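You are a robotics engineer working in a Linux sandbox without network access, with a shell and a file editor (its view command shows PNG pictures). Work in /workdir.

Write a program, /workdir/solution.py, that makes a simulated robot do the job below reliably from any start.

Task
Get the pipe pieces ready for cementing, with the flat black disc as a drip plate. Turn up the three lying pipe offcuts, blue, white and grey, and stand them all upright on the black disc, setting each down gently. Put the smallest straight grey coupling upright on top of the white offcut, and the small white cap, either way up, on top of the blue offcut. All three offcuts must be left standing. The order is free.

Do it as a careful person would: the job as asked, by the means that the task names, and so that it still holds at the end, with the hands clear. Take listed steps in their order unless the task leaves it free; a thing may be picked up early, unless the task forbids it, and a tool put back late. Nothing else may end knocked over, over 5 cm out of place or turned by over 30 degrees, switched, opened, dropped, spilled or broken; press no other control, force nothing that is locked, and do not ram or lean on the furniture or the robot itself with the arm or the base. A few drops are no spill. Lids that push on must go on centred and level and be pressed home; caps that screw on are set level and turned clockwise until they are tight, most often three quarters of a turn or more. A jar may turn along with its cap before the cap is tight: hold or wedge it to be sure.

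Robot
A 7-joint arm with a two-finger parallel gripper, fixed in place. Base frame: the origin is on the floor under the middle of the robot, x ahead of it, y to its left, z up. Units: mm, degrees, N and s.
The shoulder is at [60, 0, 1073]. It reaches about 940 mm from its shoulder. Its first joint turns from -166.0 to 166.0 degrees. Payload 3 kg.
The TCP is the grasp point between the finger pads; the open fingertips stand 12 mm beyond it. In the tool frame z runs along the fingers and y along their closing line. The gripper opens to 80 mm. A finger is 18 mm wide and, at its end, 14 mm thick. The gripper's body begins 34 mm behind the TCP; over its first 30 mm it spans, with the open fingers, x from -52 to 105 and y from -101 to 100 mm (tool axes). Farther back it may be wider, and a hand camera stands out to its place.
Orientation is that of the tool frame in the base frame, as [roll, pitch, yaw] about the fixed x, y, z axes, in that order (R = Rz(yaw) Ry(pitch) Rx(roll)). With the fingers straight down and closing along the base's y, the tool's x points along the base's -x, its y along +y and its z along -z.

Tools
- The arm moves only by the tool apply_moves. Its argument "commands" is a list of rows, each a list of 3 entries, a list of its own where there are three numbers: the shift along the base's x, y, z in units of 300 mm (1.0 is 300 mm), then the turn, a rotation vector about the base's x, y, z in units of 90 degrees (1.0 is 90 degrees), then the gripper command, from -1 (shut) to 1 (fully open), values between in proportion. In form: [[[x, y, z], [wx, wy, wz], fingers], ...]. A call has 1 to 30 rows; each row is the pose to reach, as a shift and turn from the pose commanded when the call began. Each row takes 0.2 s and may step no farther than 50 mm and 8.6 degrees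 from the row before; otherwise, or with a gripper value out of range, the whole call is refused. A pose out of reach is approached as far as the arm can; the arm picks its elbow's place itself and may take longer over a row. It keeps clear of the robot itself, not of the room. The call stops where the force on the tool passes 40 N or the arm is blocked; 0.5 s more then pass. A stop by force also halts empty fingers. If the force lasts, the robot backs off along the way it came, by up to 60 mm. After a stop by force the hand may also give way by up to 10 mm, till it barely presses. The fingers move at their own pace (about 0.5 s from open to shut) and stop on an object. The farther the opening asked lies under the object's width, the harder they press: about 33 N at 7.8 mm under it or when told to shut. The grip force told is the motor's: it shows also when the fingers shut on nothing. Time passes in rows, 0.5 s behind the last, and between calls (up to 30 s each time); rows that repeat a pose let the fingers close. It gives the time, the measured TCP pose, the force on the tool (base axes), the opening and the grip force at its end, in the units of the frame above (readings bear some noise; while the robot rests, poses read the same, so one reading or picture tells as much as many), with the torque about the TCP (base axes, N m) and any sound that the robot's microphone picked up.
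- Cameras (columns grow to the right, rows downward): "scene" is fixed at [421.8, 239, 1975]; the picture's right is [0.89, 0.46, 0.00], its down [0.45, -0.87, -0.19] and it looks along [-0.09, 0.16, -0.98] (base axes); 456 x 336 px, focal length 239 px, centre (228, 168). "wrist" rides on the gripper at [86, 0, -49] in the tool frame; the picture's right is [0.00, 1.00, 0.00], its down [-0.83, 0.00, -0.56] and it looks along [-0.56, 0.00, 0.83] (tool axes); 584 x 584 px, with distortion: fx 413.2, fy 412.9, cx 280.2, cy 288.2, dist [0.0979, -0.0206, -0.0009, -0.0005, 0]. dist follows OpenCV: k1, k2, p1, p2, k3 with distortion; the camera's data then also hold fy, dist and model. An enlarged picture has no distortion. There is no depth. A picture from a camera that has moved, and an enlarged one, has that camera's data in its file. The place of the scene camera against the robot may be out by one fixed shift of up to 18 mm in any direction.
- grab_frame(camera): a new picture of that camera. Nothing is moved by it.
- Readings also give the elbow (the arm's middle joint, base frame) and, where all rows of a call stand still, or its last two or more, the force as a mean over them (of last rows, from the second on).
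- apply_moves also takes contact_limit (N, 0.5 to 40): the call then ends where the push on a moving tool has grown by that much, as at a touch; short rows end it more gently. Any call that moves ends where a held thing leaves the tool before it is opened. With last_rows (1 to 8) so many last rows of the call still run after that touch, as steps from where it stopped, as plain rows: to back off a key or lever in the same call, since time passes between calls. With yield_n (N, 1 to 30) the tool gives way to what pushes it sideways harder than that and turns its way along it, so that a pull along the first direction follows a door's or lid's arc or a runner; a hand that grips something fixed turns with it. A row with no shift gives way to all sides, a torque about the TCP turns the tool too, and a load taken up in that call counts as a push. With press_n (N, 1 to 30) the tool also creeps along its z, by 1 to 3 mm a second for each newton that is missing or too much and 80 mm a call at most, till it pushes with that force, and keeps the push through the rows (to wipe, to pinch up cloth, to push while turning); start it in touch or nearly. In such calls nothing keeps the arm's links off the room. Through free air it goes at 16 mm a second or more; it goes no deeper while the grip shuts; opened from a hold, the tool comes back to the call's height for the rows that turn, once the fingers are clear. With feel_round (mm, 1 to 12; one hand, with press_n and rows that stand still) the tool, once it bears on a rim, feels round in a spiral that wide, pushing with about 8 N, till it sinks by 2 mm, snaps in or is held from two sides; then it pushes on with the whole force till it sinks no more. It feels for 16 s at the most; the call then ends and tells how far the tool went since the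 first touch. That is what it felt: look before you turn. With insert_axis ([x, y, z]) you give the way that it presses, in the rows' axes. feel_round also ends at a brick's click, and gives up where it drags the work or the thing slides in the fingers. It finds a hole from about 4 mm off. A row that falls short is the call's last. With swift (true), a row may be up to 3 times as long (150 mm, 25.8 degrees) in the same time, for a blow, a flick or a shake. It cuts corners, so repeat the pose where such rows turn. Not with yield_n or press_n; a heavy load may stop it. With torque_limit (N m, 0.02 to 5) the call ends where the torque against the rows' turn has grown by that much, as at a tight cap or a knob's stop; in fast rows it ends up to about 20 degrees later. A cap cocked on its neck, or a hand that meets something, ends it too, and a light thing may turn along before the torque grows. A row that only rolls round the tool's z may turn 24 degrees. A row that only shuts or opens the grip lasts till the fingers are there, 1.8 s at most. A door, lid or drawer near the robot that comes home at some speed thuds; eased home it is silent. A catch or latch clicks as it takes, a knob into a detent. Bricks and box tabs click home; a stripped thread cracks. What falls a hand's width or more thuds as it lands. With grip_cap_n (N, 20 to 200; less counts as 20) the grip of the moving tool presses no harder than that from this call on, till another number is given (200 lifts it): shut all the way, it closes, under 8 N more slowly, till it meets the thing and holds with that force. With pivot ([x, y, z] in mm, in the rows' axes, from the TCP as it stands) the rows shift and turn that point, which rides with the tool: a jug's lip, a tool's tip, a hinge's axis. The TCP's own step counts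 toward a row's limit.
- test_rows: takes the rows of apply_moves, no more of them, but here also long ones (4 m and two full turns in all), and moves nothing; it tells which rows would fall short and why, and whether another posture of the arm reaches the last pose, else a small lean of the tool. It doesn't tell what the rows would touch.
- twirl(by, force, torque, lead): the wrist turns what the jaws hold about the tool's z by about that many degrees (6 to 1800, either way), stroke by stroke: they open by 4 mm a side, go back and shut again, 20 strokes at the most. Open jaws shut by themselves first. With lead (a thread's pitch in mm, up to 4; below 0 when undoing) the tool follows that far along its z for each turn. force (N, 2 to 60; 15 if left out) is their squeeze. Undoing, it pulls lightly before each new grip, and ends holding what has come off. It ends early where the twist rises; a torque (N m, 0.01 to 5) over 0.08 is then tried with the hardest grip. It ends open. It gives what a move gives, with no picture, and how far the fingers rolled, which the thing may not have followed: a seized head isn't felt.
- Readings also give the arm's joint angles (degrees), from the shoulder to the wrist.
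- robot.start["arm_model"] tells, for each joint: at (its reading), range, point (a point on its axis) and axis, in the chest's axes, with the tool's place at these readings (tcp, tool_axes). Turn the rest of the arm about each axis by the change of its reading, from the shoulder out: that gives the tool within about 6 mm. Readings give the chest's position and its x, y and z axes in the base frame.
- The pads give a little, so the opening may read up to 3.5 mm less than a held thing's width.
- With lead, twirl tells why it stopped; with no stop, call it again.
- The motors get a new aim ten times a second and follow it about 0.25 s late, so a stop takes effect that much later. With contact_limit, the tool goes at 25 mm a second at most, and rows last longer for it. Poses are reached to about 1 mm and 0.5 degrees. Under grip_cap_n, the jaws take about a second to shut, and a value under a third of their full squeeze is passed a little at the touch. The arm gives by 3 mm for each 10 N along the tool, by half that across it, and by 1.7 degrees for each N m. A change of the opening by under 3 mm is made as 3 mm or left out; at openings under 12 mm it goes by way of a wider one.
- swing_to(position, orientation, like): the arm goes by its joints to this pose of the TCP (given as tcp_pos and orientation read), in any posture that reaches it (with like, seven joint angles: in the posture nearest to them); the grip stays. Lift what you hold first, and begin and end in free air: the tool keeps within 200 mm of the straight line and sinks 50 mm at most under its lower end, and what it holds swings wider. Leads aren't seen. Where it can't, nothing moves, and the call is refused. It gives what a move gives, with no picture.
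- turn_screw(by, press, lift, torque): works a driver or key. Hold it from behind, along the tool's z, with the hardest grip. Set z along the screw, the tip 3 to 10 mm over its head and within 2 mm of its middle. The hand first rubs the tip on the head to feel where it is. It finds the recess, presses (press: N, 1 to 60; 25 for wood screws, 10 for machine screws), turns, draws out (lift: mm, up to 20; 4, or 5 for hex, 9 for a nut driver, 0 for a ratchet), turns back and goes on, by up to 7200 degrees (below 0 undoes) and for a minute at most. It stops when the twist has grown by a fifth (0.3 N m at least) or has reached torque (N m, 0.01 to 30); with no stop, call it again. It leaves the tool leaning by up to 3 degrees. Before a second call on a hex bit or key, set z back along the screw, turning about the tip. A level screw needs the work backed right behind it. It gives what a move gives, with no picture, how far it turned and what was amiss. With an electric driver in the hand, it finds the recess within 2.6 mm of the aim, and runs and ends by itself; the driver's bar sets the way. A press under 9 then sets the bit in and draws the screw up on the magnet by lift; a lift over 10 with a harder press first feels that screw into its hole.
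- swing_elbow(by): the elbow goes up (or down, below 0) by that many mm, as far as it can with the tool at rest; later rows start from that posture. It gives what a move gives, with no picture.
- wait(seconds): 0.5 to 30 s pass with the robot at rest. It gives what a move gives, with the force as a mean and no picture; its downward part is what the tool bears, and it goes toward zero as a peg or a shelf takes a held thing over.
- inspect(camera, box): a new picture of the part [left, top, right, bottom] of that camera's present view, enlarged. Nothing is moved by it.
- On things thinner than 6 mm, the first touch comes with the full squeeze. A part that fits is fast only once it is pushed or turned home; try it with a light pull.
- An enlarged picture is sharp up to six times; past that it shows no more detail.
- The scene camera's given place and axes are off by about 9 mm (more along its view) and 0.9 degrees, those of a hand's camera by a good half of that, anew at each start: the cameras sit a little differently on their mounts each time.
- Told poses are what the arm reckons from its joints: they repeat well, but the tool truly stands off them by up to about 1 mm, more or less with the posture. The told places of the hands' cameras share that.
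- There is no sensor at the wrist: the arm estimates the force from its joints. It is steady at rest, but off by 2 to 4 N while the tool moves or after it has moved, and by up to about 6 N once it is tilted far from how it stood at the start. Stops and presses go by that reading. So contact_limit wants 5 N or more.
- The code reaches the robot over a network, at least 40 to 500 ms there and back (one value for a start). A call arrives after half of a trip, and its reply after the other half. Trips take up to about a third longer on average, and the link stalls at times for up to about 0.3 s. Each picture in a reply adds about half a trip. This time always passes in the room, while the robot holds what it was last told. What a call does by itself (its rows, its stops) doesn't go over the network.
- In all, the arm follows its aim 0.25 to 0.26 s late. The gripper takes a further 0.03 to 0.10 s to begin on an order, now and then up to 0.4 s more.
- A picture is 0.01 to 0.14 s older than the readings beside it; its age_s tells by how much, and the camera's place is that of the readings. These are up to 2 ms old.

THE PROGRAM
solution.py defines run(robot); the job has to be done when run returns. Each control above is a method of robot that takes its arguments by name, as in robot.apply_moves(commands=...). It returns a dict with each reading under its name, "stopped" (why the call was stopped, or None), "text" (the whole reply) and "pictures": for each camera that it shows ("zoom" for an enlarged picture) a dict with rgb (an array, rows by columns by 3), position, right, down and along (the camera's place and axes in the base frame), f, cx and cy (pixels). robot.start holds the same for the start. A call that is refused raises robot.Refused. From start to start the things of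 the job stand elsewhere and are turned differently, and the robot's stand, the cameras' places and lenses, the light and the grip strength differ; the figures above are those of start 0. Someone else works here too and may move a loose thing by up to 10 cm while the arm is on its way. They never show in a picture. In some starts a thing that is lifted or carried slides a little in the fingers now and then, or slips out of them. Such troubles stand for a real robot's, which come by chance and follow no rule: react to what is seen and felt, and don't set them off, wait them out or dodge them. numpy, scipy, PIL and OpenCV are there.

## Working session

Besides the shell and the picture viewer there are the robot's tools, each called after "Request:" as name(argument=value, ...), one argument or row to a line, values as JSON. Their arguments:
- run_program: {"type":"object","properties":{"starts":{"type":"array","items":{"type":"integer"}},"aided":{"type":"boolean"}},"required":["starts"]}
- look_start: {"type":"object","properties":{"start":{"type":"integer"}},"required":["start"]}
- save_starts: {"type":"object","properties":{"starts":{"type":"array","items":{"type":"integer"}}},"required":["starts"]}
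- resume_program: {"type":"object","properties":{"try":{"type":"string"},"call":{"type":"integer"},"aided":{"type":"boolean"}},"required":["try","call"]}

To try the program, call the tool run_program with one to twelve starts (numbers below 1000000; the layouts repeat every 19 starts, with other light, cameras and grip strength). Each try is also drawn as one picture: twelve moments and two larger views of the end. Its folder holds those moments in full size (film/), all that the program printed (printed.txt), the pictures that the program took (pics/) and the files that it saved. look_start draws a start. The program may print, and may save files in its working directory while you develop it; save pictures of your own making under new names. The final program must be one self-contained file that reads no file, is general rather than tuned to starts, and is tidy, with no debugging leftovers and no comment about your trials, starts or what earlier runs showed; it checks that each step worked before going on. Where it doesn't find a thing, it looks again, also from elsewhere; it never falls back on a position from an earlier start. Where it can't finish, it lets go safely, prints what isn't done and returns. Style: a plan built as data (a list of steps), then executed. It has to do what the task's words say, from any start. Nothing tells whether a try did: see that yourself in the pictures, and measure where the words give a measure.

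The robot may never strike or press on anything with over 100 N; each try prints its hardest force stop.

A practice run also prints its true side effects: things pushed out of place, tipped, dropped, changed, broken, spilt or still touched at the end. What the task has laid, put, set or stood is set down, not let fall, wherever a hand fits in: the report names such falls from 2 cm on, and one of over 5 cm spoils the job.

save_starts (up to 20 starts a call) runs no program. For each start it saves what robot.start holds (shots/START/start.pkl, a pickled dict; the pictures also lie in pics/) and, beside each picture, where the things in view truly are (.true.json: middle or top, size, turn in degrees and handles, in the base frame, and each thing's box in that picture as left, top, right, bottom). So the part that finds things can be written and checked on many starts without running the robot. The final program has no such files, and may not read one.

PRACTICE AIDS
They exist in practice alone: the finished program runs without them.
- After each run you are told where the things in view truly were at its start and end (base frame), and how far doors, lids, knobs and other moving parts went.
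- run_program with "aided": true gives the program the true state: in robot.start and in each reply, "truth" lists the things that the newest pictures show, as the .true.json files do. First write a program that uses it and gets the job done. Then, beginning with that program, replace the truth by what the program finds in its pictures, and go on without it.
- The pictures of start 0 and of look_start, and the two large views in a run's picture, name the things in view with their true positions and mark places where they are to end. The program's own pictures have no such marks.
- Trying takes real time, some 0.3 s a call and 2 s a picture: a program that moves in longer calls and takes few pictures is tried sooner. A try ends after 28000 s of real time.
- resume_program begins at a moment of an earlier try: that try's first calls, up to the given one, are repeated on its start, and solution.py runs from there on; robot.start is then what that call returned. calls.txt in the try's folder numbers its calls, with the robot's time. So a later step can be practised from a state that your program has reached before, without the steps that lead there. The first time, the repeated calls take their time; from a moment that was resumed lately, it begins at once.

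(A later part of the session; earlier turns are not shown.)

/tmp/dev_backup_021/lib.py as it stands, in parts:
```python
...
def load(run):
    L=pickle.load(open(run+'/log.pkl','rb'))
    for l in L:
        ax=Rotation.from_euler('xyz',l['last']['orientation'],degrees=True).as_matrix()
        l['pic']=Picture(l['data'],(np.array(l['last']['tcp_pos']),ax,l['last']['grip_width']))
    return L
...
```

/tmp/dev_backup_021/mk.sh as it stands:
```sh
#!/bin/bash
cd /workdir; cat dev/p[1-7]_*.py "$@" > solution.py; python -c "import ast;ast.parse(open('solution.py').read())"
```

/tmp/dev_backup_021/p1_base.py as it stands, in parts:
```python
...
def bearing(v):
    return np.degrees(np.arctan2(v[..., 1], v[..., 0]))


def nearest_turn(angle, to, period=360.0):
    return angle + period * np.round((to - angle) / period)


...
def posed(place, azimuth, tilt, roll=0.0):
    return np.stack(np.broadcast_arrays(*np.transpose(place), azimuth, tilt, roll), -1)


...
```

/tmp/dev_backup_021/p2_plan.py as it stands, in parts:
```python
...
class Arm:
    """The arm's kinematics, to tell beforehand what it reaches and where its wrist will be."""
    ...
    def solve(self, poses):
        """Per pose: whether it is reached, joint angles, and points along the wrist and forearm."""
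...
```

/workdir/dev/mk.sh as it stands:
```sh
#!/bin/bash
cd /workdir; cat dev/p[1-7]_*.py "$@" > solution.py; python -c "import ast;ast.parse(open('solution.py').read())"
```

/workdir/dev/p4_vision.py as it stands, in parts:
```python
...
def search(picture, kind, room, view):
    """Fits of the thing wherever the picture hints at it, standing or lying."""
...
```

View /workdir/pics/sheet.png

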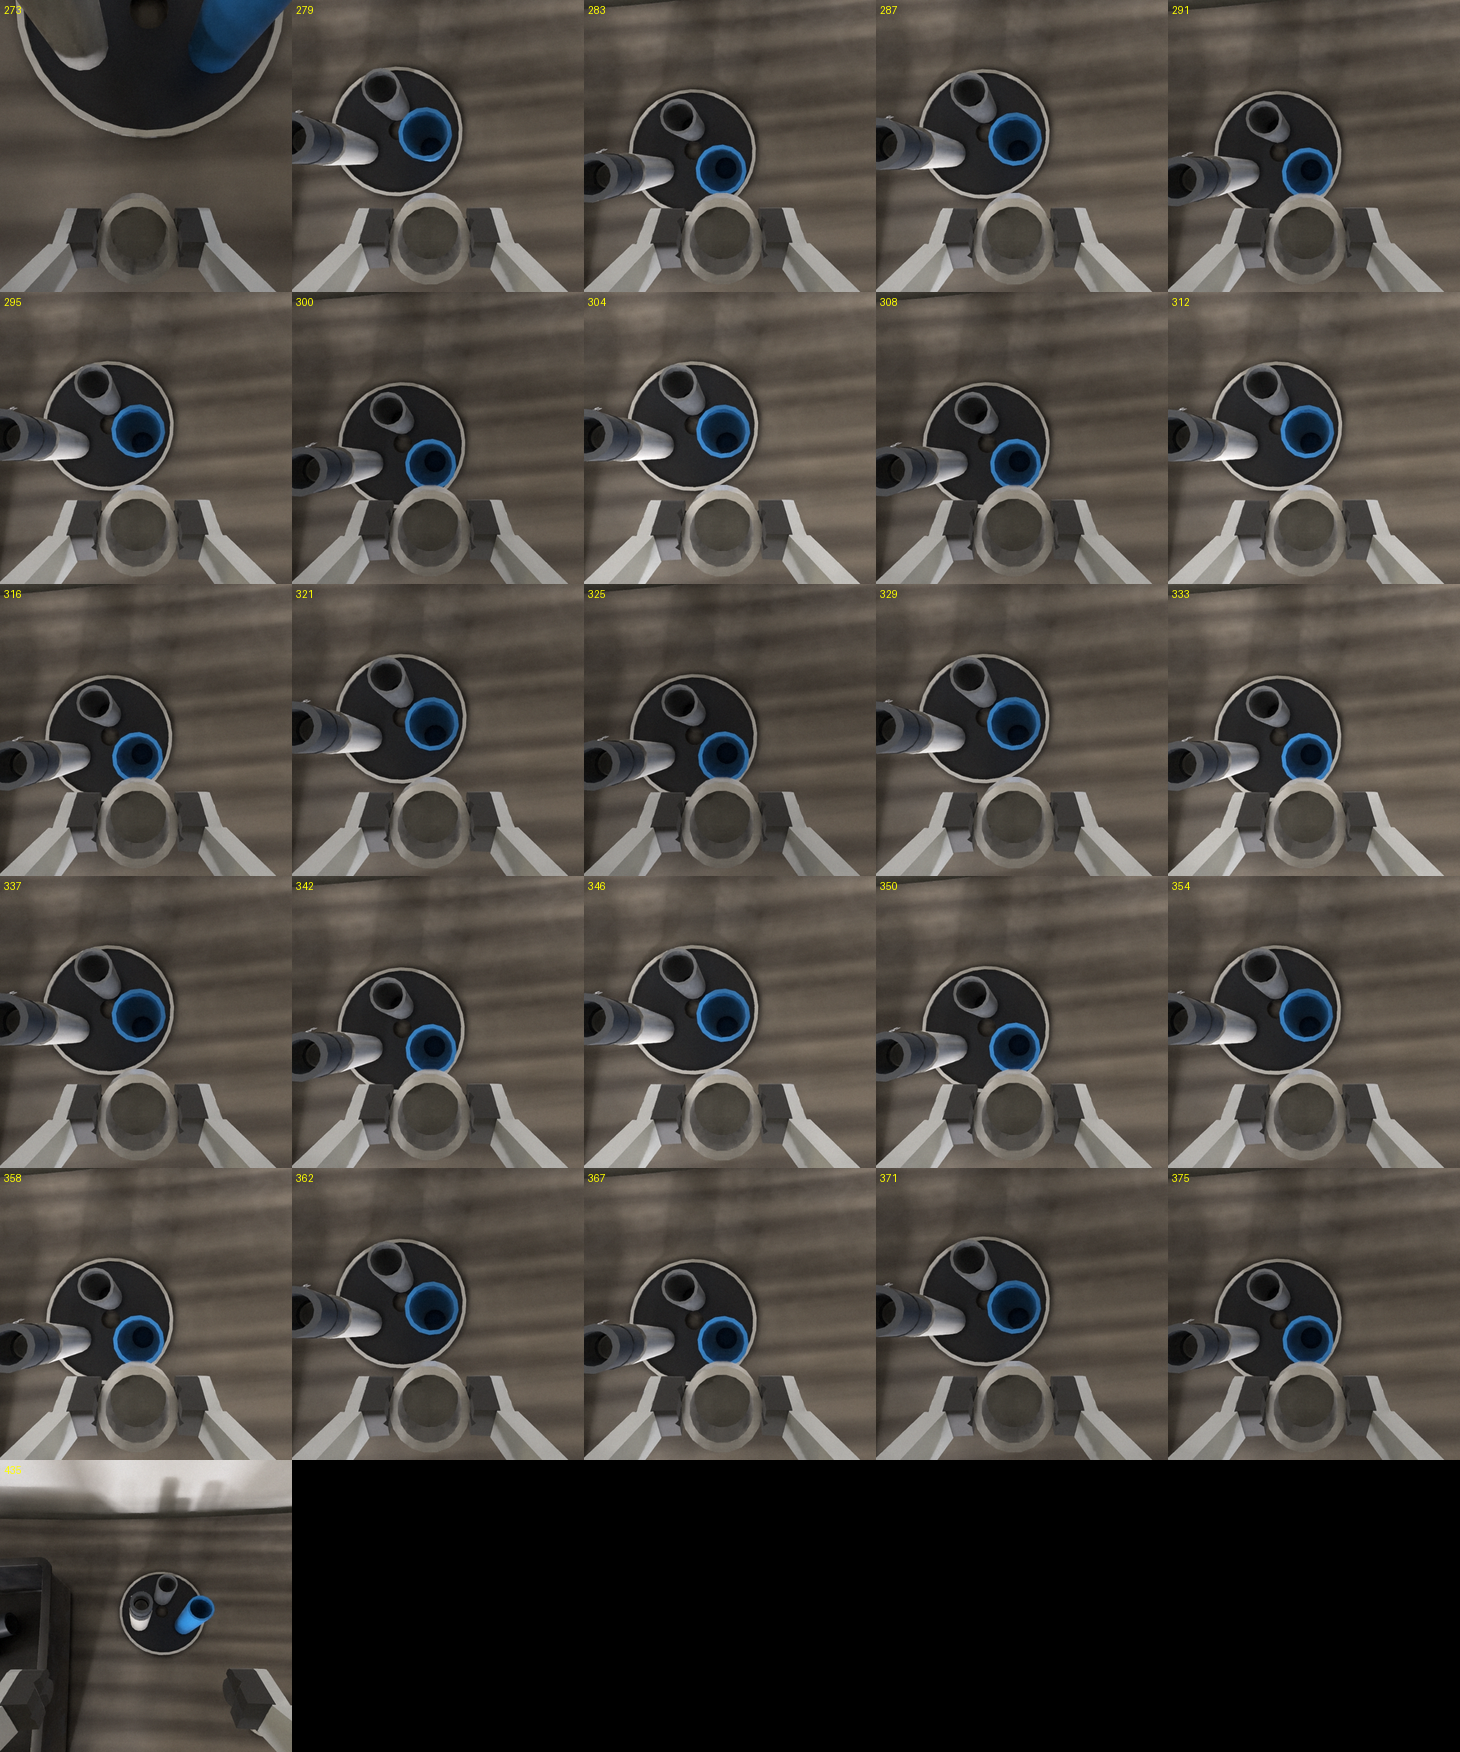

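```bash
cd /workdir; cat > solution.py <<'EOF'
import numpy as np
def run(robot):
    print({k:v for k,v in robot.start.items() if k not in ('pictures','text')})
    r=robot.wait(seconds=0.5); print(r['text'])
    d=np.array([0.787,0.616,0])
    rows=[[list(d*s/300),[0,0,0],-1] for s in (10,20,30,45)]
    print(robot.test_rows(commands=rows)['text'])
    r=robot.apply_moves(commands=[[list(d*s/300),[0,0,0],-1] for s in (5,15,25,30)]); print(r['text'])
    r=robot.swing_elbow(by=300); print(r['text'])
    print(robot.test_rows(commands=rows)['text'])
EOF
```

```text
(no output)
```

Request:
resume_program(
  try="021_start305",
  call=251,
)

```text
start 305: the program ran to its end; ended at 404 s after 5 calls; force stops 0; side effects: end cap is still touched; picture: runs/022_start305/film.png
truly, at the start (base frame, mm): pipe offcut middle [438.0, 354.0, 875.0], turned -45.0 degrees; reactor disc middle [617.0, 482.0, 863.0], turned 40.0 degrees; pipe coupling middle [163.0, 729.0, 884.0], turned -136.0 degrees; pipe offcut middle [566.0, 240.0, 875.0], turned -45.0 degrees; pipe offcut middle [668.0, 103.0, 875.0], turned -45.0 degrees; end cap middle [518.0, 403.0, 868.0], turned -21.0 degrees; parts tray middle [283.0, 665.0, 915.0], turned -132.0 degrees; pipe coupling middle [220.0, 686.0, 892.0], turned -131.0 degrees; pipe coupling middle [129.0, 681.0, 887.0], turned -121.0 degrees; pipe elbow middle [382.0, 659.0, 883.0], turned -122.0 degrees
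truly, at the end (base frame, mm): pipe offcut middle [575.0, 497.0, 917.0], turned -32.0 degrees; reactor disc middle [617.0, 482.0, 863.0], turned 40.0 degrees; pipe coupling middle [577.0, 496.0, 987.0], turned 156.0 degrees; pipe offcut middle [638.0, 499.0, 907.0], turned -52.0 degrees; pipe offcut middle [625.0, 438.0, 932.0], turned 146.0 degrees; end cap middle [606.0, 427.0, 1019.0], turned -24.0 degrees; flare nut middle [767.0, 541.0, 1214.0], turned 101.0 degrees; small parts bin middle [767.0, 541.0, 1230.0], turned -135.0 degrees; cable gland middle [689.0, 619.0, 1219.0], turned 168.0 degrees; small parts bin middle [689.0, 619.0, 1230.0], turned -135.0 degrees; small parts bin middle [845.0, 463.0, 1230.0], turned -135.0 degrees; pipe elbow middle [382.0, 659.0, 883.0], turned -122.0 degrees; thread tape middle [534.0, 774.0, 1182.0], turned 169.0 degrees; small parts bin middle [534.0, 774.0, 1200.0], turned -135.0 degrees; parts tray middle [283.0, 665.0, 915.0], turned -132.0 degrees; pipe elbow middle [319.0, 726.0, 880.0], turned -138.0 degrees
1073.1], 'chest axes': [[1.0, 0.0, 0.0], [0.0, 1.0, 0.0], [0.0, 0.0, 1.0]], 'taken': '', 'arm_model': {'at': [67.58, -18.08, 1.64, 117.66, 0.51, 80.4, 69.05], 'range': [[-164.0, 164.0], [-99.0, 99.0], [-164.0, 164.0], [6.0, 174.0], [-164.0, 164.0], [-33.0, 179.0], [-209.0, 119.0]], 'point': [[60.0, 0.0, 0.0], [60.0, 0.0, 0.0], [22.6, -90.7, 300.4], [50.3, -17.3, 326.0], [189.9, 349.4, 343.4], [189.9, 349.4, 343.4], [221.4, 431.6, 236.4]], 'axis': [[0.0, 0.0, 1.0], [-0.9244, 0.3814, 0.0], [-0.1184, -0.2869, 0.9506], [-0.9344, 0.3561, -0.0089], [0.3526, 0.9209, -0.1665], [-0.9339, 0.3575, -0.0001], [0.0002, 0.0003, -1.0]], 'slides': [False, False, False, False, False, False, False], 'tcp': [221.4, 431.6, 136.4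], 'tool_axes': [[-1.0, 0.0, -0.0002], [0.0, 1.0, 0.0003], [0.0002, 0.0003, -1.0]]}}
time_s: 400.8
tcp_pos: [587.8, 412.2, 1030.9]
orientation: [179.7, -38.0, 37.8]
force: [0.5, -0.1, -0.8]
mean force: [0.5, -0.12, -0.87]
ft_torque: [0.29, 0.11, 0.17]
grip_width: 33.0
grip_force: 21.6
joint angles: [50.6, 29.5, -19.8, 83.6, -160.2, -31.3, -14.7]
elbow: [222.9, 155.3, 1310.0]
chest position: [0.1, 0.0, 1073.1]
chest axes: [[1.0, 0.0, 0.0], [0.0, 1.0, 0.0], [0.0, 0.0, 1.0]]
would fall short: row 3, 4 (row 3: joint 5, 6 at its end (1 is at the shoulder); short by 11.0 mm and 0.0 degrees; another posture of the arm reaches the last pose)
time_s: 402.6
tcp_pos: [606.1, 426.7, 1028.6]
orientation: [179.8, -38.7, 37.8]
force: [0.7, -0.1, -1.0]
ft_torque: [0.25, -0.02, 0.1]
grip_width: 33.0
grip_force: 21.2
joint angles: [47.0, 33.8, -15.1, 76.3, -164.2, -32.7, -10.9]
elbow: [241.0, 162.1, 1291.0]
out of reach, approached as far as the arm can: row 4 (row 4: joint 5, 6 at its end (1 is at the shoulder); short by 7.0 mm and 1.0 degrees)
joints allow a turn about the tool's z of: [130.0, -190.0]
chest position: [0.1, 0.0, 1073.1]
chest axes: [[1.0, 0.0, 0.0], [0.0, 1.0, 0.0], [0.0, 0.0, 1.0]]
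time_s: 403.7
tcp_pos: [606.1, 426.7, 1028.7]
orientation: [179.8, -38.7, 37.8]
force: [0.6, 0.0, -1.0]
ft_torque: [0.25, -0.02, 0.1]
grip_width: 33.0
grip_force: 22.3
joint angles: [47.0, 33.8, -15.1, 76.3, -164.2, -32.7, -10.9]
elbow: [241.0, 162.1, 1291.0]
out of reach, approached as far as the arm can: row 1
chest position: [0.1, 0.0, 1073.1]
chest axes: [[1.0, 0.0, 0.0], [0.0, 1.0, 0.0], [0.0, 0.0, 1.0]]
would fall short: row 2, 3, 4 (row 2: joint 5, 6 at its end (1 is at the shoulder); short by 11.0 mm and 1.0 degrees; another posture of the arm reaches the last pose)
```

```bash
cd /workdir; dev/mk.sh; cat > dev/t_j5.py <<'EOF'
import re,sys,glob,numpy as np
for f in sorted(sum([glob.glob(f'/workdir/runs/{p}*/moves.txt') for p in sys.argv[1:]],[])):
    tag='';J=[];T=[]
    for l in open(f):
        if l.startswith('>'): tag=l.strip()
        m=re.search(r'\[(-?\d+(?:, -?\d+){6})\]',l)
        if m: J.append([int(x) for x in m.group(1).split(',')]); T.append(tag)
    J=np.array(J); i=np.abs(J[:,4]).argmax(); k=J[:,5].argmin()
    print(f.split('/')[-2],'max|j5|',J[i].tolist(),T[i][:50],'| min j6',J[k].tolist(),T[k][:50], '| n>90:',(np.abs(J[:,4])>90).sum(), 'short',sum('TEST' in l for l in open(f)))
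EOF
python dev/t_j5.py 019 020
```

```text
019_start10 max|j5| [-36, 8, 51, 110, -165, -4, -23] > 172.7 find white offcut | min j6 [5, 3, 7, 136, -15, -21, -169] > 371.3 find smallest coupling | n>90: 5 short 0
019_start11 max|j5| [-9, 30, 29, 115, -146, 5, -51] > 142.4 pick grey offcut | min j6 [23, 8, 8, 148, 7, -18, -6] > 282.5 set_down black disc | n>90: 12 short 0
019_start2 max|j5| [-28, 5, 10, 126, -48, 63, -56] > 92.2 pick grey offcut | min j6 [-22, 30, 8, 109, -44, -2, 37] > 190.1 set_down black disc | n>90: 0 short 0
019_start5 max|j5| [61, 9, 7, 103, 52, 53, 93] > 0 survey | min j6 [26, 26, 0, 118, -16, -6, 14] > 136.7 set_down black disc | n>90: 0 short 0
019_start8 max|j5| [30, 9, 35, 121, 61, 39, 78] > 219.5 find smallest coupling | min j6 [17, 27, 0, 116, -5, -6, 4] > 139.1 set_down black disc | n>90: 0 short 0
019_start9 max|j5| [-164, -64, 124, 55, 98, 114, -119] > 271.8 set_down black disc | min j6 [-136, -28, 156, 112, 78, 2, -64] > 212.1 set_down black disc | n>90: 9 short 0
020_start13 max|j5| [-8, 24, 0, 122, 89, 37, 49] > 249.2 pick blue offcut | min j6 [20, 24, 1, 118, -7, -4, 5] > 153.1 set_down black disc | n>90: 0 short 0
020_start14 max|j5| [-2, 17, 25, 104, -155, 2, -33] > 120.7 find grey offcut | min j6 [2, 5, 17, 118, -46, -7, -138] > 135.9 find white offcut | n>90: 3 short 0
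020_start15 max|j5| [-55, 30, 2, 112, 84, 36, 56] > 224.0 pick blue offcut | min j6 [-33, 36, -2, 114, -20, -9, -161] > 345.1 pick white cap | n>90: 0 short 0
020_start16 max|j5| [21, -16, 30, 122, 44, 60, 102] > 0 survey | min j6 [30, 19, -5, 130, -14, -11, 14] > 144.8 set_down black disc | n>90: 0 short 0
020_start17 max|j5| [42, 30, -12, 111, 68, 43, 63] > 301.8 pick white cap | min j6 [26, 26, -2, 121, -7, -14, 7] > 158.2 set_down black disc | n>90: 0 short 0
020_start18 max|j5| [40, 11, -14, 122, -44, 57, -61] > 340.4 set_down blue offcut | min j6 [38, 18, -11, 129, -34, -12, 31] > 168.7 set_down black disc | n>90: 0 short 0
020_start202 max|j5| [2, -2, -14, 158, 68, 49, 32] > 259.8 pick white cap | min j6 [-29, 16, 9, 138, 10, -19, -10] > 133.7 set_down black disc | n>90: 0 short 0
020_start207 max|j5| [32, 9, 33, 121, 62, 39, 78] > 247.3 find smallest coupling | min j6 [25, 25, -2, 119, -16, -6, 15] > 174.3 set_down black disc | n>90: 0 short 0
020_start209 max|j5| [-1, 23, 39, 106, -50, 84, -43] > 86.0 pick grey offcut | min j6 [34, 23, -4, 122, -30, -9, 27] > 152.7 set_down black disc | n>90: 0 short 0
020_start212 max|j5| [-6, 26, 36, 107, -59, 68, -57] > 321.8 set_down blue offcut | min j6 [12, 37, 5, 98, -16, 2, 13] > 148.2 set_down black disc | n>90: 0 short 0
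```

```bash
cd /workdir; sed -n 205,243p runs/021_start305/calls.txt | awk '{printf "%s:%s:%s ",$1,$2,substr($4,1,5)}'; for f in 243 246 253 258 267 273 279; do echo; echo $f; cut -c1-160 runs/021_start305/pics/${f}_wrist.json; done; cat > solution.py <<'EOF'
import numpy as np
def run(robot):
    r=robot.wait(seconds=0.5); print(r['text'])
EOF
```

```text
205:331.3:grab_ 206:332.1:test_ 207:334.5:apply 208:339.5:apply 209:340.8:wait 210:341.1:grab_ 211:343.3:apply 212:344.6:wait 213:344.9:grab_ 214:346.7:apply 215:350.0:apply 216:351.4:apply 217:353.2:apply 218:354.5:wait 219:354.8:grab_ 220:355.9:test_ 221:357.9:apply 222:359.3:apply 223:360.5:wait 224:360.8:grab_ 225:362.6:apply 226:362.9:test_ 227:364.3:apply 228:368.5:apply 229:372.7:apply 230:374.1:apply 231:375.3:wait 232:375.6:grab_ 233:377.4:apply 234:380.2:apply 235:381.6:apply 236:383.2:apply 237:384.4:wait 238:384.7:grab_ 239:385.5:test_ 240:388.0:apply 241:389.1:swing 242:390.3:wait 243:390.6:grab_ 
243
{"position": [509.3, 433.7, 1081.9], "right": [-0.6972, 0.7169, -0.002], "down": [0.5315, 0.5188, 0.6696], "along": [0.4811, 0.4658, -0.7427], "f": 413.2, "cx":

246
{"position": [508.0, 432.0, 1045.5], "right": [-0.6931, 0.7209, 0.0031], "down": [0.521, 0.4979, 0.6933], "along": [0.4982, 0.4821, -0.7207], "f": 413.2, "cx": 

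253
{"position": [507.5, 431.9, 1080.5], "right": [-0.6933, 0.7207, -0.0044], "down": [0.5154, 0.5, 0.696], "along": [0.5038, 0.4803, -0.718], "f": 413.2, "cx": 280

258
{"position": [440.4, 336.1, 1104.4], "right": [-0.6623, 0.7492, 0.0044], "down": [0.6843, 0.6026, 0.4105], "along": [0.3049, 0.2749, -0.9118], "f": 413.2, "cx":

267
{"position": [545.9, 428.8, 1034.1], "right": [0.6614, -0.7501, -0.0014], "down": [-0.7485, -0.6599, -0.0657], "along": [0.0484, 0.0446, -0.9978], "f": 413.2, "

273
{"position": [546.3, 428.5, 993.8], "right": [0.6616, -0.7498, -0.0013], "down": [-0.7482, -0.6602, -0.065], "along": [0.0479, 0.0439, -0.9979], "f": 413.2, "cx

279
{"position": [616.3, 431.3, 1122.1], "right": [0.6115, -0.7912, 0.0055], "down": [-0.7893, -0.6104, -0.0669], "along": [0.0563, 0.0365, -0.9977], "f": 413.2, "c
```

Request:
resume_program(
  try="021_start305",
  call=240,
)

```text
start 305: the program ran to its end; ended at 389 s after 1 calls; force stops 0; side effects: end cap is still touched; picture: runs/023_start305/film.png
truly, at the start (base frame, mm): pipe offcut middle [438.0, 354.0, 875.0], turned -45.0 degrees; reactor disc middle [617.0, 482.0, 863.0], turned 40.0 degrees; pipe coupling middle [163.0, 729.0, 884.0], turned -136.0 degrees; pipe offcut middle [566.0, 240.0, 875.0], turned -45.0 degrees; pipe offcut middle [668.0, 103.0, 875.0], turned -45.0 degrees; end cap middle [518.0, 403.0, 868.0], turned -21.0 degrees; parts tray middle [283.0, 665.0, 915.0], turned -132.0 degrees; pipe coupling middle [220.0, 686.0, 892.0], turned -131.0 degrees; pipe coupling middle [129.0, 681.0, 887.0], turned -121.0 degrees; pipe elbow middle [382.0, 659.0, 883.0], turned -122.0 degrees
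truly, at the end (base frame, mm): pipe offcut middle [575.0, 497.0, 917.0], turned -32.0 degrees; reactor disc middle [617.0, 482.0, 863.0], turned 40.0 degrees; pipe coupling middle [577.0, 496.0, 987.0], turned 156.0 degrees; pipe offcut middle [638.0, 499.0, 907.0], turned -52.0 degrees; pipe offcut middle [625.0, 438.0, 932.0], turned 146.0 degrees; end cap middle [587.0, 408.0, 1021.0], turned -24.0 degrees; flare nut middle [767.0, 541.0, 1214.0], turned 101.0 degrees; small parts bin middle [767.0, 541.0, 1230.0], turned -135.0 degrees; cable gland middle [689.0, 619.0, 1219.0], turned 168.0 degrees; small parts bin middle [689.0, 619.0, 1230.0], turned -135.0 degrees; small parts bin middle [845.0, 463.0, 1230.0], turned -135.0 degrees; pipe elbow middle [382.0, 659.0, 883.0], turned -122.0 degrees; thread tape middle [534.0, 774.0, 1182.0], turned 169.0 degrees; small parts bin middle [534.0, 774.0, 1200.0], turned -135.0 degrees; parts tray middle [283.0, 665.0, 915.0], turned -132.0 degrees; pipe elbow middle [319.0, 726.0, 880.0], turned -138.0 degrees
time_s: 389.2
tcp_pos: [587.6, 407.7, 1030.6]
orientation: [179.6, -38.1, 38.0]
force: [0.4, -0.1, -1.6]
mean force: [0.3, -0.09, -1.55]
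ft_torque: [0.29, -0.06, 0.19]
grip_width: 33.0
grip_force: 22.2
joint angles: [60.0, 30.9, -35.1, 86.5, -144.0, -32.7, -27.6]
elbow: [211.0, 167.1, 1309.9]
chest position: [0.1, 0.0, 1073.1]
chest axes: [[1.0, 0.0, 0.0], [0.0, 1.0, 0.0], [0.0, 0.0, 1.0]]
```

Request:
resume_program(
  try="021_start305",
  call=237,
)

```text
start 305: the program ran to its end; ended at 386 s after 1 calls; force stops 0; side effects: end cap is still touched; picture: runs/024_start305/film.png
truly, at the start (base frame, mm): pipe offcut middle [438.0, 354.0, 875.0], turned -45.0 degrees; reactor disc middle [617.0, 482.0, 863.0], turned 40.0 degrees; pipe coupling middle [163.0, 729.0, 884.0], turned -136.0 degrees; pipe offcut middle [566.0, 240.0, 875.0], turned -45.0 degrees; pipe offcut middle [668.0, 103.0, 875.0], turned -45.0 degrees; end cap middle [518.0, 403.0, 868.0], turned -21.0 degrees; parts tray middle [283.0, 665.0, 915.0], turned -132.0 degrees; pipe coupling middle [220.0, 686.0, 892.0], turned -131.0 degrees; pipe coupling middle [129.0, 681.0, 887.0], turned -121.0 degrees; pipe elbow middle [382.0, 659.0, 883.0], turned -122.0 degrees
truly, at the end (base frame, mm): pipe offcut middle [575.0, 497.0, 917.0], turned -32.0 degrees; reactor disc middle [617.0, 482.0, 863.0], turned 40.0 degrees; pipe coupling middle [577.0, 496.0, 987.0], turned 156.0 degrees; pipe offcut middle [638.0, 499.0, 907.0], turned -52.0 degrees; pipe offcut middle [625.0, 438.0, 932.0], turned 146.0 degrees; end cap middle [519.0, 403.0, 893.0], turned -21.0 degrees; pipe elbow middle [382.0, 659.0, 883.0], turned -122.0 degrees; parts tray middle [283.0, 665.0, 915.0], turned -132.0 degrees; pipe elbow middle [319.0, 726.0, 880.0], turned -138.0 degrees; pipe coupling middle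 [220.0, 686.0, 892.0], turned -131.0 degrees; cable gland middle [689.0, 619.0, 1219.0], turned 168.0 degrees; small parts bin middle [689.0, 619.0, 1230.0], turned -135.0 degrees; flare nut middle [767.0, 541.0, 1214.0], turned 101.0 degrees; small parts bin middle [767.0, 541.0, 1230.0], turned -135.0 degrees
time_s: 385.7
tcp_pos: [518.8, 403.5, 902.3]
orientation: [-180.0, -38.0, 41.4]
force: [0.3, -0.3, -1.6]
mean force: [0.34, -0.3, -1.54]
ft_torque: [0.4, -0.11, 0.05]
grip_width: 33.0
grip_force: 22.2
joint angles: [26.1, 24.4, 6.4, 116.3, -117.8, -4.2, -71.2]
elbow: [240.0, 99.0, 1327.0]
chest position: [0.1, 0.0, 1073.1]
chest axes: [[1.0, 0.0, 0.0], [0.0, 1.0, 0.0], [0.0, 0.0, 1.0]]
```

```bash
cd /workdir; dev/mk.sh; cat dev/lib.py | head -40; cat > dev/t_j5b.py <<'EOF'
import re,sys,glob,numpy as np,pickle
sys.path.insert(0,'/workdir')
from solution import *
for run in sys.argv[1:]:
    n=int(run.split('start')[1])
    st=pickle.load(open(f'/workdir/shots/{n%19}/start.pkl','rb')); arm=Arm(st)
    L=[];tag=''
    for l in open(f'/workdir/runs/{run}/moves.txt'):
        if l.startswith('>'): tag=l.strip()
        m=re.search(r'\s+([\d.]+) (\S+) (\[.*?\]) (\[.*?\]) \[.*?\] \S+ \[(-?\d+(?:, -?\d+){6})\]',l)
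        if m:
            pos,ori,J=np.array(eval(m.group(3))),eval(m.group(4)),np.array([int(x) for x in m.group(5).split(',')])
            R=Rotation.from_euler('xyz',ori,degrees=True).as_matrix()
            az=bearing(R[:,1])-90; az=nearest_turn(az,L[-1][2][3] if L else J[0]-J[6]); tilt=np.degrees(np.arctan2(-R[2,0],-R[2,2]))
            L.append((tag,m.group(2),posed(pos,az,tilt),J))
    P=arm.solve(np.array([x[2] for x in L]))[1]
    dev=np.array([np.abs(x[3]-p)[[0,2,4]].max() for x,p in zip(L,P)])
    print(run,'max dev',np.sort(dev)[::-1][:8].round())
    show=np.convolve(dev>90,np.ones(5),'same')>0
    if '-v' in run or len(sys.argv)<6:
      for x,p,s in zip(L,P,show):
        if s: print('  ',x[0][:40].ljust(40),x[1][:5].ljust(5),x[2][:5].round().astype(int),x[3],p.round().astype(int))
EOF
python dev/t_j5b.py 019_start10 019_start11 020_start14 019_start9; python dev/t_j5b.py $(ls runs | grep -E "^0(19|20)")
```

```text
import pickle,glob,time,sys
for f in sorted(glob.glob('/workdir/dev/p[1-4]_*.py')): exec(open(f).read())
KINDS_BY_NAME={k.name:k for k in (GREY,WHITE,BLUE,CAP,COUPLING,MIDDLE_COUPLING,LARGE_COUPLING,DISC)}
def true_tube(kind,t):
    c=np.array(t['centre'],float)
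    if t['tilt']<45 or t['tilt']>135: return Tube(kind,c,UP)
    return Tube(kind,c,heading(np.array(t['yaw']+90.0)))
def load(run):
    L=pickle.load(open(run+'/log.pkl','rb'))
    for l in L:
        ax=Rotation.from_euler('xyz',l['last']['orientation'],degrees=True).as_matrix()
        l['pic']=Picture(l['data'],(np.array(l['last']['tcp_pos']),ax,l['last']['grip_width']))
    return L
def draw(pic,tubes,scale=1):
    im=cv2.resize(pic.data['rgb'][...,::-1].copy(),None,fx=scale,fy=scale,interpolation=cv2.INTER_CUBIC)
    for t in tubes:
        p,w=outline(t.kind,t.centre[None],t.axis[None],pic.origin)
        for a,b in zip(p[0],w[0]):
            if np.linalg.norm(b)>0:
                u,v=((pic.project(np.array([a-.25*b,a+.25*b]))+.5)*scale-.5)
                cv2.line(im,tuple((u*16).astype(int)),tuple((v*16).astype(int)),(0,255,0),1,cv2.LINE_AA,4)
    return im
def sheet(ims,n=4,size=400,name='pics/sheet.png'):
    ims=[cv2.resize(i,(size,size),interpolation=cv2.INTER_AREA) for i in ims]
    while len(ims)%n: ims.append(np.zeros_like(ims[0]))
    cv2.imwrite(name,np.vstack([np.hstack(ims[i:i+n]) for i in range(0,len(ims),n)]))
np.set_printoptions(precision=2,suppress=True,linewidth=170)
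Z=np.zeros(3)
def calibrated(run):
    L=load(run); S=[]
    for l in L:
        if l['tag']!='calib': continue
        p=l['pic']; t=true_tube(CAP,l['truth'][CAP.name])
        f=fit_tube(p,t,[(16*a,Z) for a in np.eye(3)],p.open_view).tube
        S.append((p,(f.centre-p.origin)@p.axes))
    m,c,e=solve_mount(S,868.)
    for l in L: l['pic'].correct(m)
    return L
def truths(l): return {k:true_tube(k,l['truth'][n]) for n,k in KINDS_BY_NAME.items() if n in l['truth']}
019_start10 max dev [150. 149. 148. 133. 129.  52.  52.  49.]
   > 172.7 find white offcut                3     [ 719  145 1142   49   14] [  6  14   5  92   8  62 -41] [ 10  14   1  92   9  63 -42]
   > 172.7 find white offcut                15    [ 695  162 1133  124  -24] [ 11  14  10  94 -28  69 -93] [ 22  14  -2  95 -25  68 -95]
   > 172.7 find white offcut                15    [ 671  178 1124  199  -62] [ -36    8   51  110 -165   -4  -23] [  11    4    1  136  -15  -22 -169]
   > 172.7 find white offcut                swing [ 671  178 1124  199  -62] [ -36    8   51  109 -165   -4  -23] [  11    4    1  136  -16  -22 -169]
   > 172.7 find white offcut                3     [ 672  178 1090  199  -62] [ -44   13   58  113 -159    2  -33] [  12    8    1  137  -11  -27 -173]
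   > 172.7 find white offcut                4     [ 721  228 1090  199  -62] [ -22   21   39  104 -133    3  -60] [  19   16    0  124    0  -22 -180]
   > 195.9 find blue offcut                 3     [ 720  228 1104  199  -62] [ -20   19   36  104 -129    1  -63] [  19   15    0  124    0  -21 -180]
   > 195.9 find blue offcut                 10    [ 591   -3 1067  180  -34] [  -3  -13    3  147    3   11 -182] [   0  -13    0  147    0   11 -180]
   > 195.9 find blue offcut                 3     [ 590   -3 1052  180  -34] [  -3  -11    3  148    2    9 -181] [   0  -11    0  148    0    9 -180]
019_start11 max dev [141. 141. 138. 135. 134. 131. 130. 128.]
   > 118.5 find grey offcut                 6     [ 594  289 1060  161  -34] [ 22   3  11 122 -43  41 -98] [ 34   3  -1 123 -42  40 -98]
   > 142.4 pick grey offcut                 2     [ 594  289 1060  160  -34] [ 22   3  11 122 -43  41 -97] [ 34   3  -1 122 -42  41 -98]
   > 142.4 pick grey offcut                 10    [616 265 949 208 -44] [  -2   21   21  115 -136   -3  -56] [  20   17    4  138   -8  -20 -176]
   > 142.4 pick grey offcut                 4     [617 265 930 208 -44] [  -3   24   22  114 -138   -1  -55] [  20   20    3  137   -7  -21 -177]
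   > 142.4 pick grey offcut                 10    [617 265 884 208 -44] [  -9   30   29  115 -146    5  -51] [  22   27    2  136   -5  -27 -179]
   > 142.4 pick grey offcut                 2     [617 265 885 208 -44] [  -9   30   29  114 -146    5  -51] [  22   27    2  136   -5  -27 -179]
   > 142.4 pick grey offcut                 4     [616 265 912 208 -44] [  -7   26   28  115 -143    2  -52] [  22   23    2  137   -5  -24 -179]
   > 157.3 recover                          5     [616 265 962 208 -44] [   1   19   17  115 -133   -5  -59] [  20   15    3  138   -8  -18 -176]
   > 159.1 find black disc                  7     [ 594  256 1104  206  -34] [ -77   24  104  130  -48   28 -147] [  26   -6    0  134    0   18 -180]
   > 159.1 find black disc                  swing [ 594  257 1104  206  -34] [ -88   14  113  132  -32   22 -158] [  26   -6    0  134    0   18 -180]
   > 159.1 find black disc                  2     [ 594  257 1104  206  -34] [ -88   14  113  132  -32   22 -158] [  26   -6    0  134    0   18 -180]
   > 167.1 find grey offcut                 4     [ 594  257 1060  206  -34] [ -77    8  101  135  -25   13 -161] [  26   -2    0  136    0   12 -180]
   > 171.3 pick grey offcut                 2     [ 594  257 1059  206  -34] [ -76    8  100  135  -25   14 -162] [  26   -2    0  136    0   12 -180]
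   > 171.3 pick grey offcut                 6     [616 266 950 206 -44] [ -10   21   29  118 -123    1  -71] [  24   17    1  138   -3  -19 -179]
   > 171.3 pick grey offcut                 4     [615 266 929 206 -44] [ -14   25   33  118 -130    4  -66] [  24   20    1  138   -2  -22 -179]
   > 171.3 pick grey offcut                 9     [615 267 885 207 -44] [ -18   32   38  117 -137    9  -63] [  24   27    1  136   -3  -27 -180]
   > 171.3 pick grey offcut                 2     [615 267 885 207 -44] [ -18   32   38  117 -137    9  -63] [  24   27    1  136   -2  -27 -180]
   > 171.3 pick grey offcut                 4     [615 266 909 207 -44] [ -16   28   36  118 -133    6  -66] [  24   23    1  137   -3  -24 -179]
   > 185.0 set_down black disc              4     [626 275 932 207 -44] [ -11   26   30  116 -123    3  -72] [  24   21    1  135   -3  -20 -179]
   > 185.0 set_down black disc              10    [ 536  280 1052  186  -17] [ -12   -6   43  131   -5   38 -151] [  31   -4    0  131  -11   39 -146]
   > 185.0 set_down black disc              swing [ 537  280 1052  186  -17] [ -12   -6   43  131   -5   38 -151] [  31   -4    0  131  -11   39 -146]
020_start14 max dev [156. 151. 151.  46.  41.  34.  30.  28.]
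   > 120.7 find grey offcut                 6     [ 729  220 1007   99   52] [  -2   34   11   87   49   71 -114] [   0   34    8   87   51   71 -115]
   > 120.7 find grey offcut                 17    [ 592  216 1075  158  -20] [  17   -2    8  124  -20   46 -121] [  25   -2    0  124  -20   46 -121]
   > 120.7 find grey offcut                 12    [ 681  288 1072  205  -62] [  -2   17   25  104 -155    2  -33] [  25   16    0  128    1  -26 -180]
   > 120.7 find grey offcut                 3     [ 681  288 1069  205  -62] [  -8   18   31  105 -152    3  -38] [  25   16    0  128   -1  -26 -180]
   > 120.7 find grey offcut                 2     [ 680  289 1069  205  -62] [  -8   18   31  105 -152    3  -38] [  25   17    0  128   -1  -26 -180]
   > 135.9 find white offcut                6     [ 680  290 1199  205  -62] [   2    5   17  118  -46   -7 -138] [  24    4    1  123    0   -9 -180]
   > 135.9 find white offcut                13    [ 293  349 1188  206  -22] [  17  -46   35  141   20   58 -166] [  58  -36    2  142  -13   57 -141]
019_start9 max dev [163. 163. 163. 163. 163. 163. 163. 161.]
   > 63.6 find grey offcut                  9     [ 523  168 1053  184  -34] [  -1  -19   22  154  -12   12 -152] [  12  -18    6  153  -27   14 -140]
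   > 89.7 pick grey offcut                  2     [ 523  168 1053  184  -34] [  -1  -19   22  154  -12   12 -152] [  12  -18    6  153  -27   14 -140]
   > 89.7 pick grey offcut                  13    [551 175 997 114 -41] [-72 -23  99 129 -23  52 -71] [ 33   5  -1 127 -46  63 -56]
   > 89.7 pick grey offcut                  swing [551 175 997 114 -41] [-79 -14 108 128 -34  56 -64] [ 33   5  -1 127 -46  63 -56]
   > 89.7 pick grey offcut                  13    [580 183 942  45 -48] [-116  -53  125   83   14  104  -40] [ 27  38  -2  83 -14 104 -18]
   > 89.7 pick grey offcut                  swing [580 183 942  45 -48] [-134  -41  153   84   -3  103  -27] [ 27  38  -2  83 -14 104 -18]
   > 103.4 pick grey offcut/find grey offcu 6     [ 593  201 1053   48  -34] [-122  -31  138   85    2  100  -33] [ 27  25  -1  85 -12 102 -22]
   > 103.4 pick grey offcut/find grey offcu 2     [ 593  201 1053   48  -34] [-122  -31  138   85    2  100  -33] [ 26  25  -1  85 -12 101 -22]
   > 103.4 pick grey offcut/find grey offcu 11    [ 550  226 1052  105  -34] [-104   -8  137  115  -28   73  -60] [ 36   6  -1 115 -33  75 -56]
   > 103.4 pick grey offcut/find grey offcu swing [ 550  226 1053  105  -34] [-104   -8  137  115  -28   73  -60] [ 36   6  -1 115 -33  75 -56]
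   > 103.4 pick grey offcut/find grey offcu 11    [ 505  252 1053  162  -34] [-101   15  138  139  -57   46  -87] [ 31 -12   3 141 -45  38 -94]
   > 103.4 pick grey offcut/find grey offcu swing [ 505  252 1053  161  -34] [-101   15  138  139  -57   46  -86] [ 31 -12   3 141 -45  38 -94]
   > 121.0 find grey offcut                 3     [ 505  252 1052  161  -34] [-101   15  138  139  -57   46  -86] [ 31 -11   3 141 -45  38 -94]
   > 125.1 pick grey offcut                 2     [ 505  252 1052  161  -34] [-101   15  138  139  -57   46  -86] [ 31 -11   3 141 -45  38 -94]
   > 125.1 pick grey offcut                 3     [ 505  252 1067  161  -34] [-103   17  140  138  -56   48  -88] [ 31 -13   3 140 -43  40 -96]
   > 125.1 pick grey offcut                 11    [ 521  241 1013  104  -41] [-99 -12 137 118 -30  73 -53] [ 41   9  -2 118 -37  77 -48]
   > 125.1 pick grey offcut                 swing [ 521  241 1013  104  -41] [-99 -12 137 118 -30  73 -53] [ 41   9  -2 118 -37  77 -48]
   > 125.1 pick grey offcut                 11    [536 230 958  48 -48] [-116  -41  137   89    5  104  -30] [ 32  33  -1  88 -12 105 -15]
   > 125.1 pick grey offcut                 swing [536 229 957  48 -48] [-129  -36  155   89   -3  103  -23] [ 32  33  -1  88 -12 105 -15]
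   > 125.1 pick grey offcut                 3     [536 230 942  47 -48] [-126  -38  150   90    0  101  -24] [ 32  34  -1  89 -12 103 -14]
   > 125.1 pick grey offcut                 3     [559 253 942  48 -48] [-122  -47  144   79    5  106  -28] [ 33  41  -2  78 -12 107 -15]
   > 125.1 pick grey offcut                 4     [560 253 923  48 -48] [-120  -50  140   79    9  105  -30] [ 33  42  -2  79 -11 105 -15]
   > 125.1 pick grey offcut                 3     [559 253 923  48 -48] [-120  -50  140   79    9  105  -30] [ 33  42  -2  79 -11 105 -15]
   > 125.1 pick grey offcut                 10    [560 253 876  48 -48] [-120  -54  141   79   11  101  -30] [ 33  46  -2  79 -11 101 -14]
   > 125.1 pick grey offcut                 2     [559 254 876  48 -48] [-120  -54  141   80   11  101  -30] [ 33  46  -2  80 -11 101 -14]
   > 125.1 pick grey offcut                 4     [559 253 902  48 -48] [-119  -52  139   79   10  103  -30] [ 33  44  -2  79 -11 103 -15]
   > 151.2 set_down black disc              4     [557 236 930  48 -48] [-118  -48  137   83    8  104  -32] [ 32  39  -2  83 -12 104 -16]
   > 151.2 set_down black disc              22    [ 616  162 1013  -29   -6] [-104  -26  112  110   30   68   24] [ 15  11   0 112   5  62  41]
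   > 151.2 set_down black disc              swing [ 617  162 1014  -29   -6] [-116  -18  127  111   20   64   31] [ 15  11   0 112   5  62  41]
   > 151.2 set_down black disc              16    [ 852  174 1028   12   42] [-138  -42  145   88   50   19  -31] [13 35 -1 91 -1 11  2]
   > 151.2 set_down black disc              swing [ 852  174 1028   12   42] [-141  -40  150   88   44   17  -28] [13 35 -1 91 -1 11  2]
   > 151.2 set_down black disc              7     [788 148 942  12  42] [-134  -40  146  101   80   11  -60] [ 11  33   0 110   0  -4   0]
   > 151.2 set_down black disc              swing [788 148 942  12  42] [-138  -38  152  101   75    8  -58] [ 11  33   0 110   0  -4   0]
   > 151.2 set_down black disc              6     [835 158 939  12  42] [-133  -50  140   89   78   18  -51] [11 40  0 97  0  1  0]
   > 151.2 set_down black disc              3     [835 158 933  11  42] [-133  -51  140   89   78   17  -51] [12 41 -1 97  0  0  1]
   > 151.2 set_down black disc              21    [835 156 926  12  42] [-132  -52  138   89   82   18  -54] [11 42  0 97  0 -1  0]
   > 151.2 set_down black disc              2     [835 157 926  12  42] [-132  -53  138   89   81   19  -53] [11 41  0 97  0  0  0]
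   > 151.2 set_down black disc              5     [791 148 942  12  42] [-127  -44  137  100   85   16  -60] [ 11  33   0 109   0  -4   0]
   > 186.6 find white offcut                14    [ 482  288 1052    7  -34] [-95 -31 112  99  32 105   3] [ 28  14   1 101  12  97  20]
   > 186.6 find white offcut                swing [ 482  289 1053    7  -34] [-118  -18  142  100   20   99   14] [ 29  14   1 101  12  97  20]
   > 186.6 find white offcut                2     [ 482  289 1053    7  -34] [-118  -18  142  100   20   99   14] [ 29  14   1 101  12  97  21]
   > 196.3 pick white offcut                2     [ 482  289 1053    7  -34] [-118  -18  142  100   20   99   14] [ 29  14   1 101  12  97  21]
   > 196.3 pick white offcut                9     [459 304 942  45 -48] [-107  -39  138   94   12  104  -20] [ 39  31   0  94  -4 102  -5]
   > 196.3 pick white offcut                swing [459 304 942  45 -48] [-120  -34  154   94    5  103  -13] [ 40  31   0  94  -4 102  -5]
   > 196.3 pick white offcut                4     [459 303 923  45 -48] [-115  -37  148   95    8  101  -16] [ 39  33   0  95  -4 100  -5]
   > 196.3 pick white offcut                10    [459 304 878  45 -48] [-108  -45  140   95   15   98  -20] [40 37 -1 95 -4 96 -4]
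   > 196.3 pick white offcut                2     [459 304 878  45 -48] [-108  -45  140   95   15   98  -21] [40 37 -1 95 -4 96 -5]
   > 196.3 pick white offcut                4     [460 303 902  45 -48] [-107  -43  139   95   14  100  -21] [39 35  0 95 -4 98 -4]
   > 212.1 set_down black disc              5     [460 303 962  45 -48] [-106  -38  137   93   12  106  -20] [ 39  30   0  93  -4 105  -5]
   > 212.1 set_down black disc              23    [ 728  173 1023   14   42] [-125  -23  143  116   60    7  -46] [ 15  17   0 122   0  -1   1]
   > 212.1 set_down black disc              swing [ 728  173 1023   14   42] [-135  -20  153  118   49    4  -39] [ 15  17   0 122   0  -1   1]
   > 212.1 set_down black disc              5     [729 174 963  14  42] [-136  -28  156  112   78    2  -64] [ 15  24  -1 122   0  -8   0]
   > 212.1 set_down black disc              6     [772 186 960  15  42] [-128  -38  143  103   79   11  -59] [ 14  30   1 112   0  -4  -1]
   > 212.1 set_down black disc              3     [771 185 953  14  42] [-125  -40  140  102   82   13  -60] [ 15  31   0 112   0  -4   0]
   > 212.1 set_down black disc              20    [771 185 947  14  42] [-126  -41  140  102   84   13  -61] [ 15  31   0 112   0  -5   0]
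   > 212.1 set_down black disc              2     [771 185 947  14  42] [-126  -41  141  102   84   13  -61] [ 15  31   0 112   0  -5   0]
   > 212.1 set_down black disc              5     [727 175 963  14  42] [-119  -34  136  112   88   11  -67] [ 15  24  -1 122   0  -8   0]
   > 240.8 find white offcut                10    [ 750  178 1131   14  -10] [-149  -56  126   32   41  112  -10] [ 14  48   0  35   0 107   0]
   > 240.8 find white offcut                swing [ 750  178 1132   14  -10] [-149  -56  127   32   41  112  -10] [ 14  48   0  36   0 106   0]
   > 240.8 find white offcut                2     [ 750  178 1132   14  -10] [-149  -56  127   32   41  112  -10] [ 14  48   0  36   0 106   0]
   > 249.3 find blue offcut                 7     [ 708   47 1052   18  -34] [-156  -63  124   34   34  127  -27] [  7  54  -1  37  -7 123 -14]
   > 249.3 find blue offcut                 swing [ 708   47 1052   18  -34] [-156  -63  124   34   34  127  -27] [  7  54  -1  37  -7 122 -14]
   > 255.8 pick blue offcut                 2     [ 708   47 1052   18  -34] [-156  -63  124   34   34  127  -27] [  7  54  -1  37  -7 122 -14]
   > 255.8 pick blue offcut                 7     [699  64 942  45 -32] [-130  -62  116   73   28   95  -55] [ 13  42  -3  74 -16  91 -31]
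   > 255.8 pick blue offcut                 swing [699  64 942  45 -32] [-150  -45  153   75   -1   90  -39] [ 13  42  -3  74 -16  91 -31]
   > 255.8 pick blue offcut                 4     [700  63 924  45 -32] [-145  -48  146   76    5   88  -42] [ 13  43  -3  76 -15  89 -30]
   > 255.8 pick blue offcut                 10    [700  63 877  45 -32] [-139  -56  136   76   15   85  -46] [ 13  46  -3  76 -15  85 -29]
   > 255.8 pick blue offcut                 2     [700  63 877  45 -32] [-139  -56  136   76   15   85  -46] [ 13  46  -3  76 -16  85 -29]
   > 255.8 pick blue offcut                 4     [699  64 902  45 -32] [-138  -55  134   76   15   87  -47] [ 13  44  -3  76 -16  87 -30]
   > 271.8 set_down black disc              7     [ 700   63 1013   45  -32] [-138  -48  131   70   12   98  -49] [ 13  39  -2  69 -16  99 -33]
   > 271.8 set_down black disc              swing [ 700   63 1013   45  -32] [-148  -42  149   70   -1   97  -42] [ 13  39  -2  70 -16  99 -33]
   > 271.8 set_down black disc              14    [ 749   63 1013   72   13] [-140  -35  132   91   42   66  -91] [  1  26   2  93  14  57 -76]
   > 271.8 set_down black disc              swing [ 749   63 1013   72   13] [-154  -28  151   92   30   61  -85] [  1  26   2  93  14  57 -76]
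   > 271.8 set_down black disc              14    [ 798   61 1012   98   58] [-164  -64  124   55   98  114 -119] [ -14   52   10   58   47   90 -113]
   > 271.8 set_down black disc              swing [ 798   60 1013   98   58] [-164  -64  124   55   98  113 -119] [ -14   52   10   58   47   90 -113]
   > 271.8 set_down black disc              3     [798  60 993  99  58] [-163  -65  124   56   98  113 -121] [ -14   54   10   58   47   90 -115]
   > 271.8 set_down black disc              6     [789 106 989  98  58] [-156  -62  124   64   97  110 -122] [ -11   49   10   66   49   84 -116]
   > 271.8 set_down black disc              3     [789 106 982  98  58] [-156  -63  124   64   98  110 -122] [ -11   50   10   66   49   84 -116]
   > 271.8 set_down black disc              21    [789 106 977  98  58] [-156  -63  124   64   98  110 -122] [ -11   50   10   66   49   84 -116]
   > 271.8 set_down black disc              2     [789 106 977  98  58] [-156  -63  124   64   98  110 -122] [ -11   50   10   66   49   83 -116]
   > 271.8 set_down black disc              5     [795  62 994  98  58] [-162  -65  124   58   98  113 -121] [ -14   52   10   60   47   89 -115]
   > 305.0 find smallest coupling           5     [ 796   61 1068   98   58] [-164  -61  123   53   98  116 -115] [ -14   49   10   55   48   94 -109]
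   > 305.0 find smallest coupling           14    [ 480  348 1067   97   24] [ -61  -53   76  124   75   86 -106] [ 35  -5  -1 128  29  48 -80]
   > 305.0 find smallest coupling           swing [ 480  348 1067   97   24] [-11  -7  44 128  34  50 -84] [ 35  -5  -1 128  29  48 -80]
   > 305.0 find smallest coupling           14    [ 168  631 1068   96  -10] [ 39  34  55  85 -28  86   1] [ 81  23   0  87  -2  80 -14]
019_start10 max dev [150. 149. 148. 133. 129.  52.  52.  49.]
019_start11 max dev [141. 141. 138. 135. 134. 131. 130. 128.]
019_start2 max dev [44. 42. 41. 41. 41. 40. 38. 38.]
019_start5 max dev [35. 35. 33. 28. 27. 27. 26. 26.]
019_start8 max dev [37. 37. 33. 33. 32. 32. 32. 32.]
019_start9 max dev [163. 163. 163. 163. 163. 163. 163. 161.]
020_start13 max dev [54. 54. 49. 44. 40. 40. 40. 40.]
020_start14 max dev [156. 151. 151.  46.  41.  34.  30.  28.]
020_start15 max dev [32. 31. 26. 26. 25. 25. 25. 24.]
020_start16 max dev [42. 36. 36. 32. 28. 28. 28. 28.]
020_start17 max dev [40. 28. 28. 28. 28. 27. 24. 24.]
020_start18 max dev [36. 35. 35. 35. 34. 34. 34. 34.]
020_start202 max dev [56. 56. 53. 52. 52. 49. 43. 37.]
020_start207 max dev [47. 42. 42. 41. 37. 37. 36. 35.]
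020_start209 max dev [42. 37. 37. 37. 37. 36. 36. 32.]
020_start212 max dev [70. 69. 69. 56. 55. 51. 41. 40.]
```

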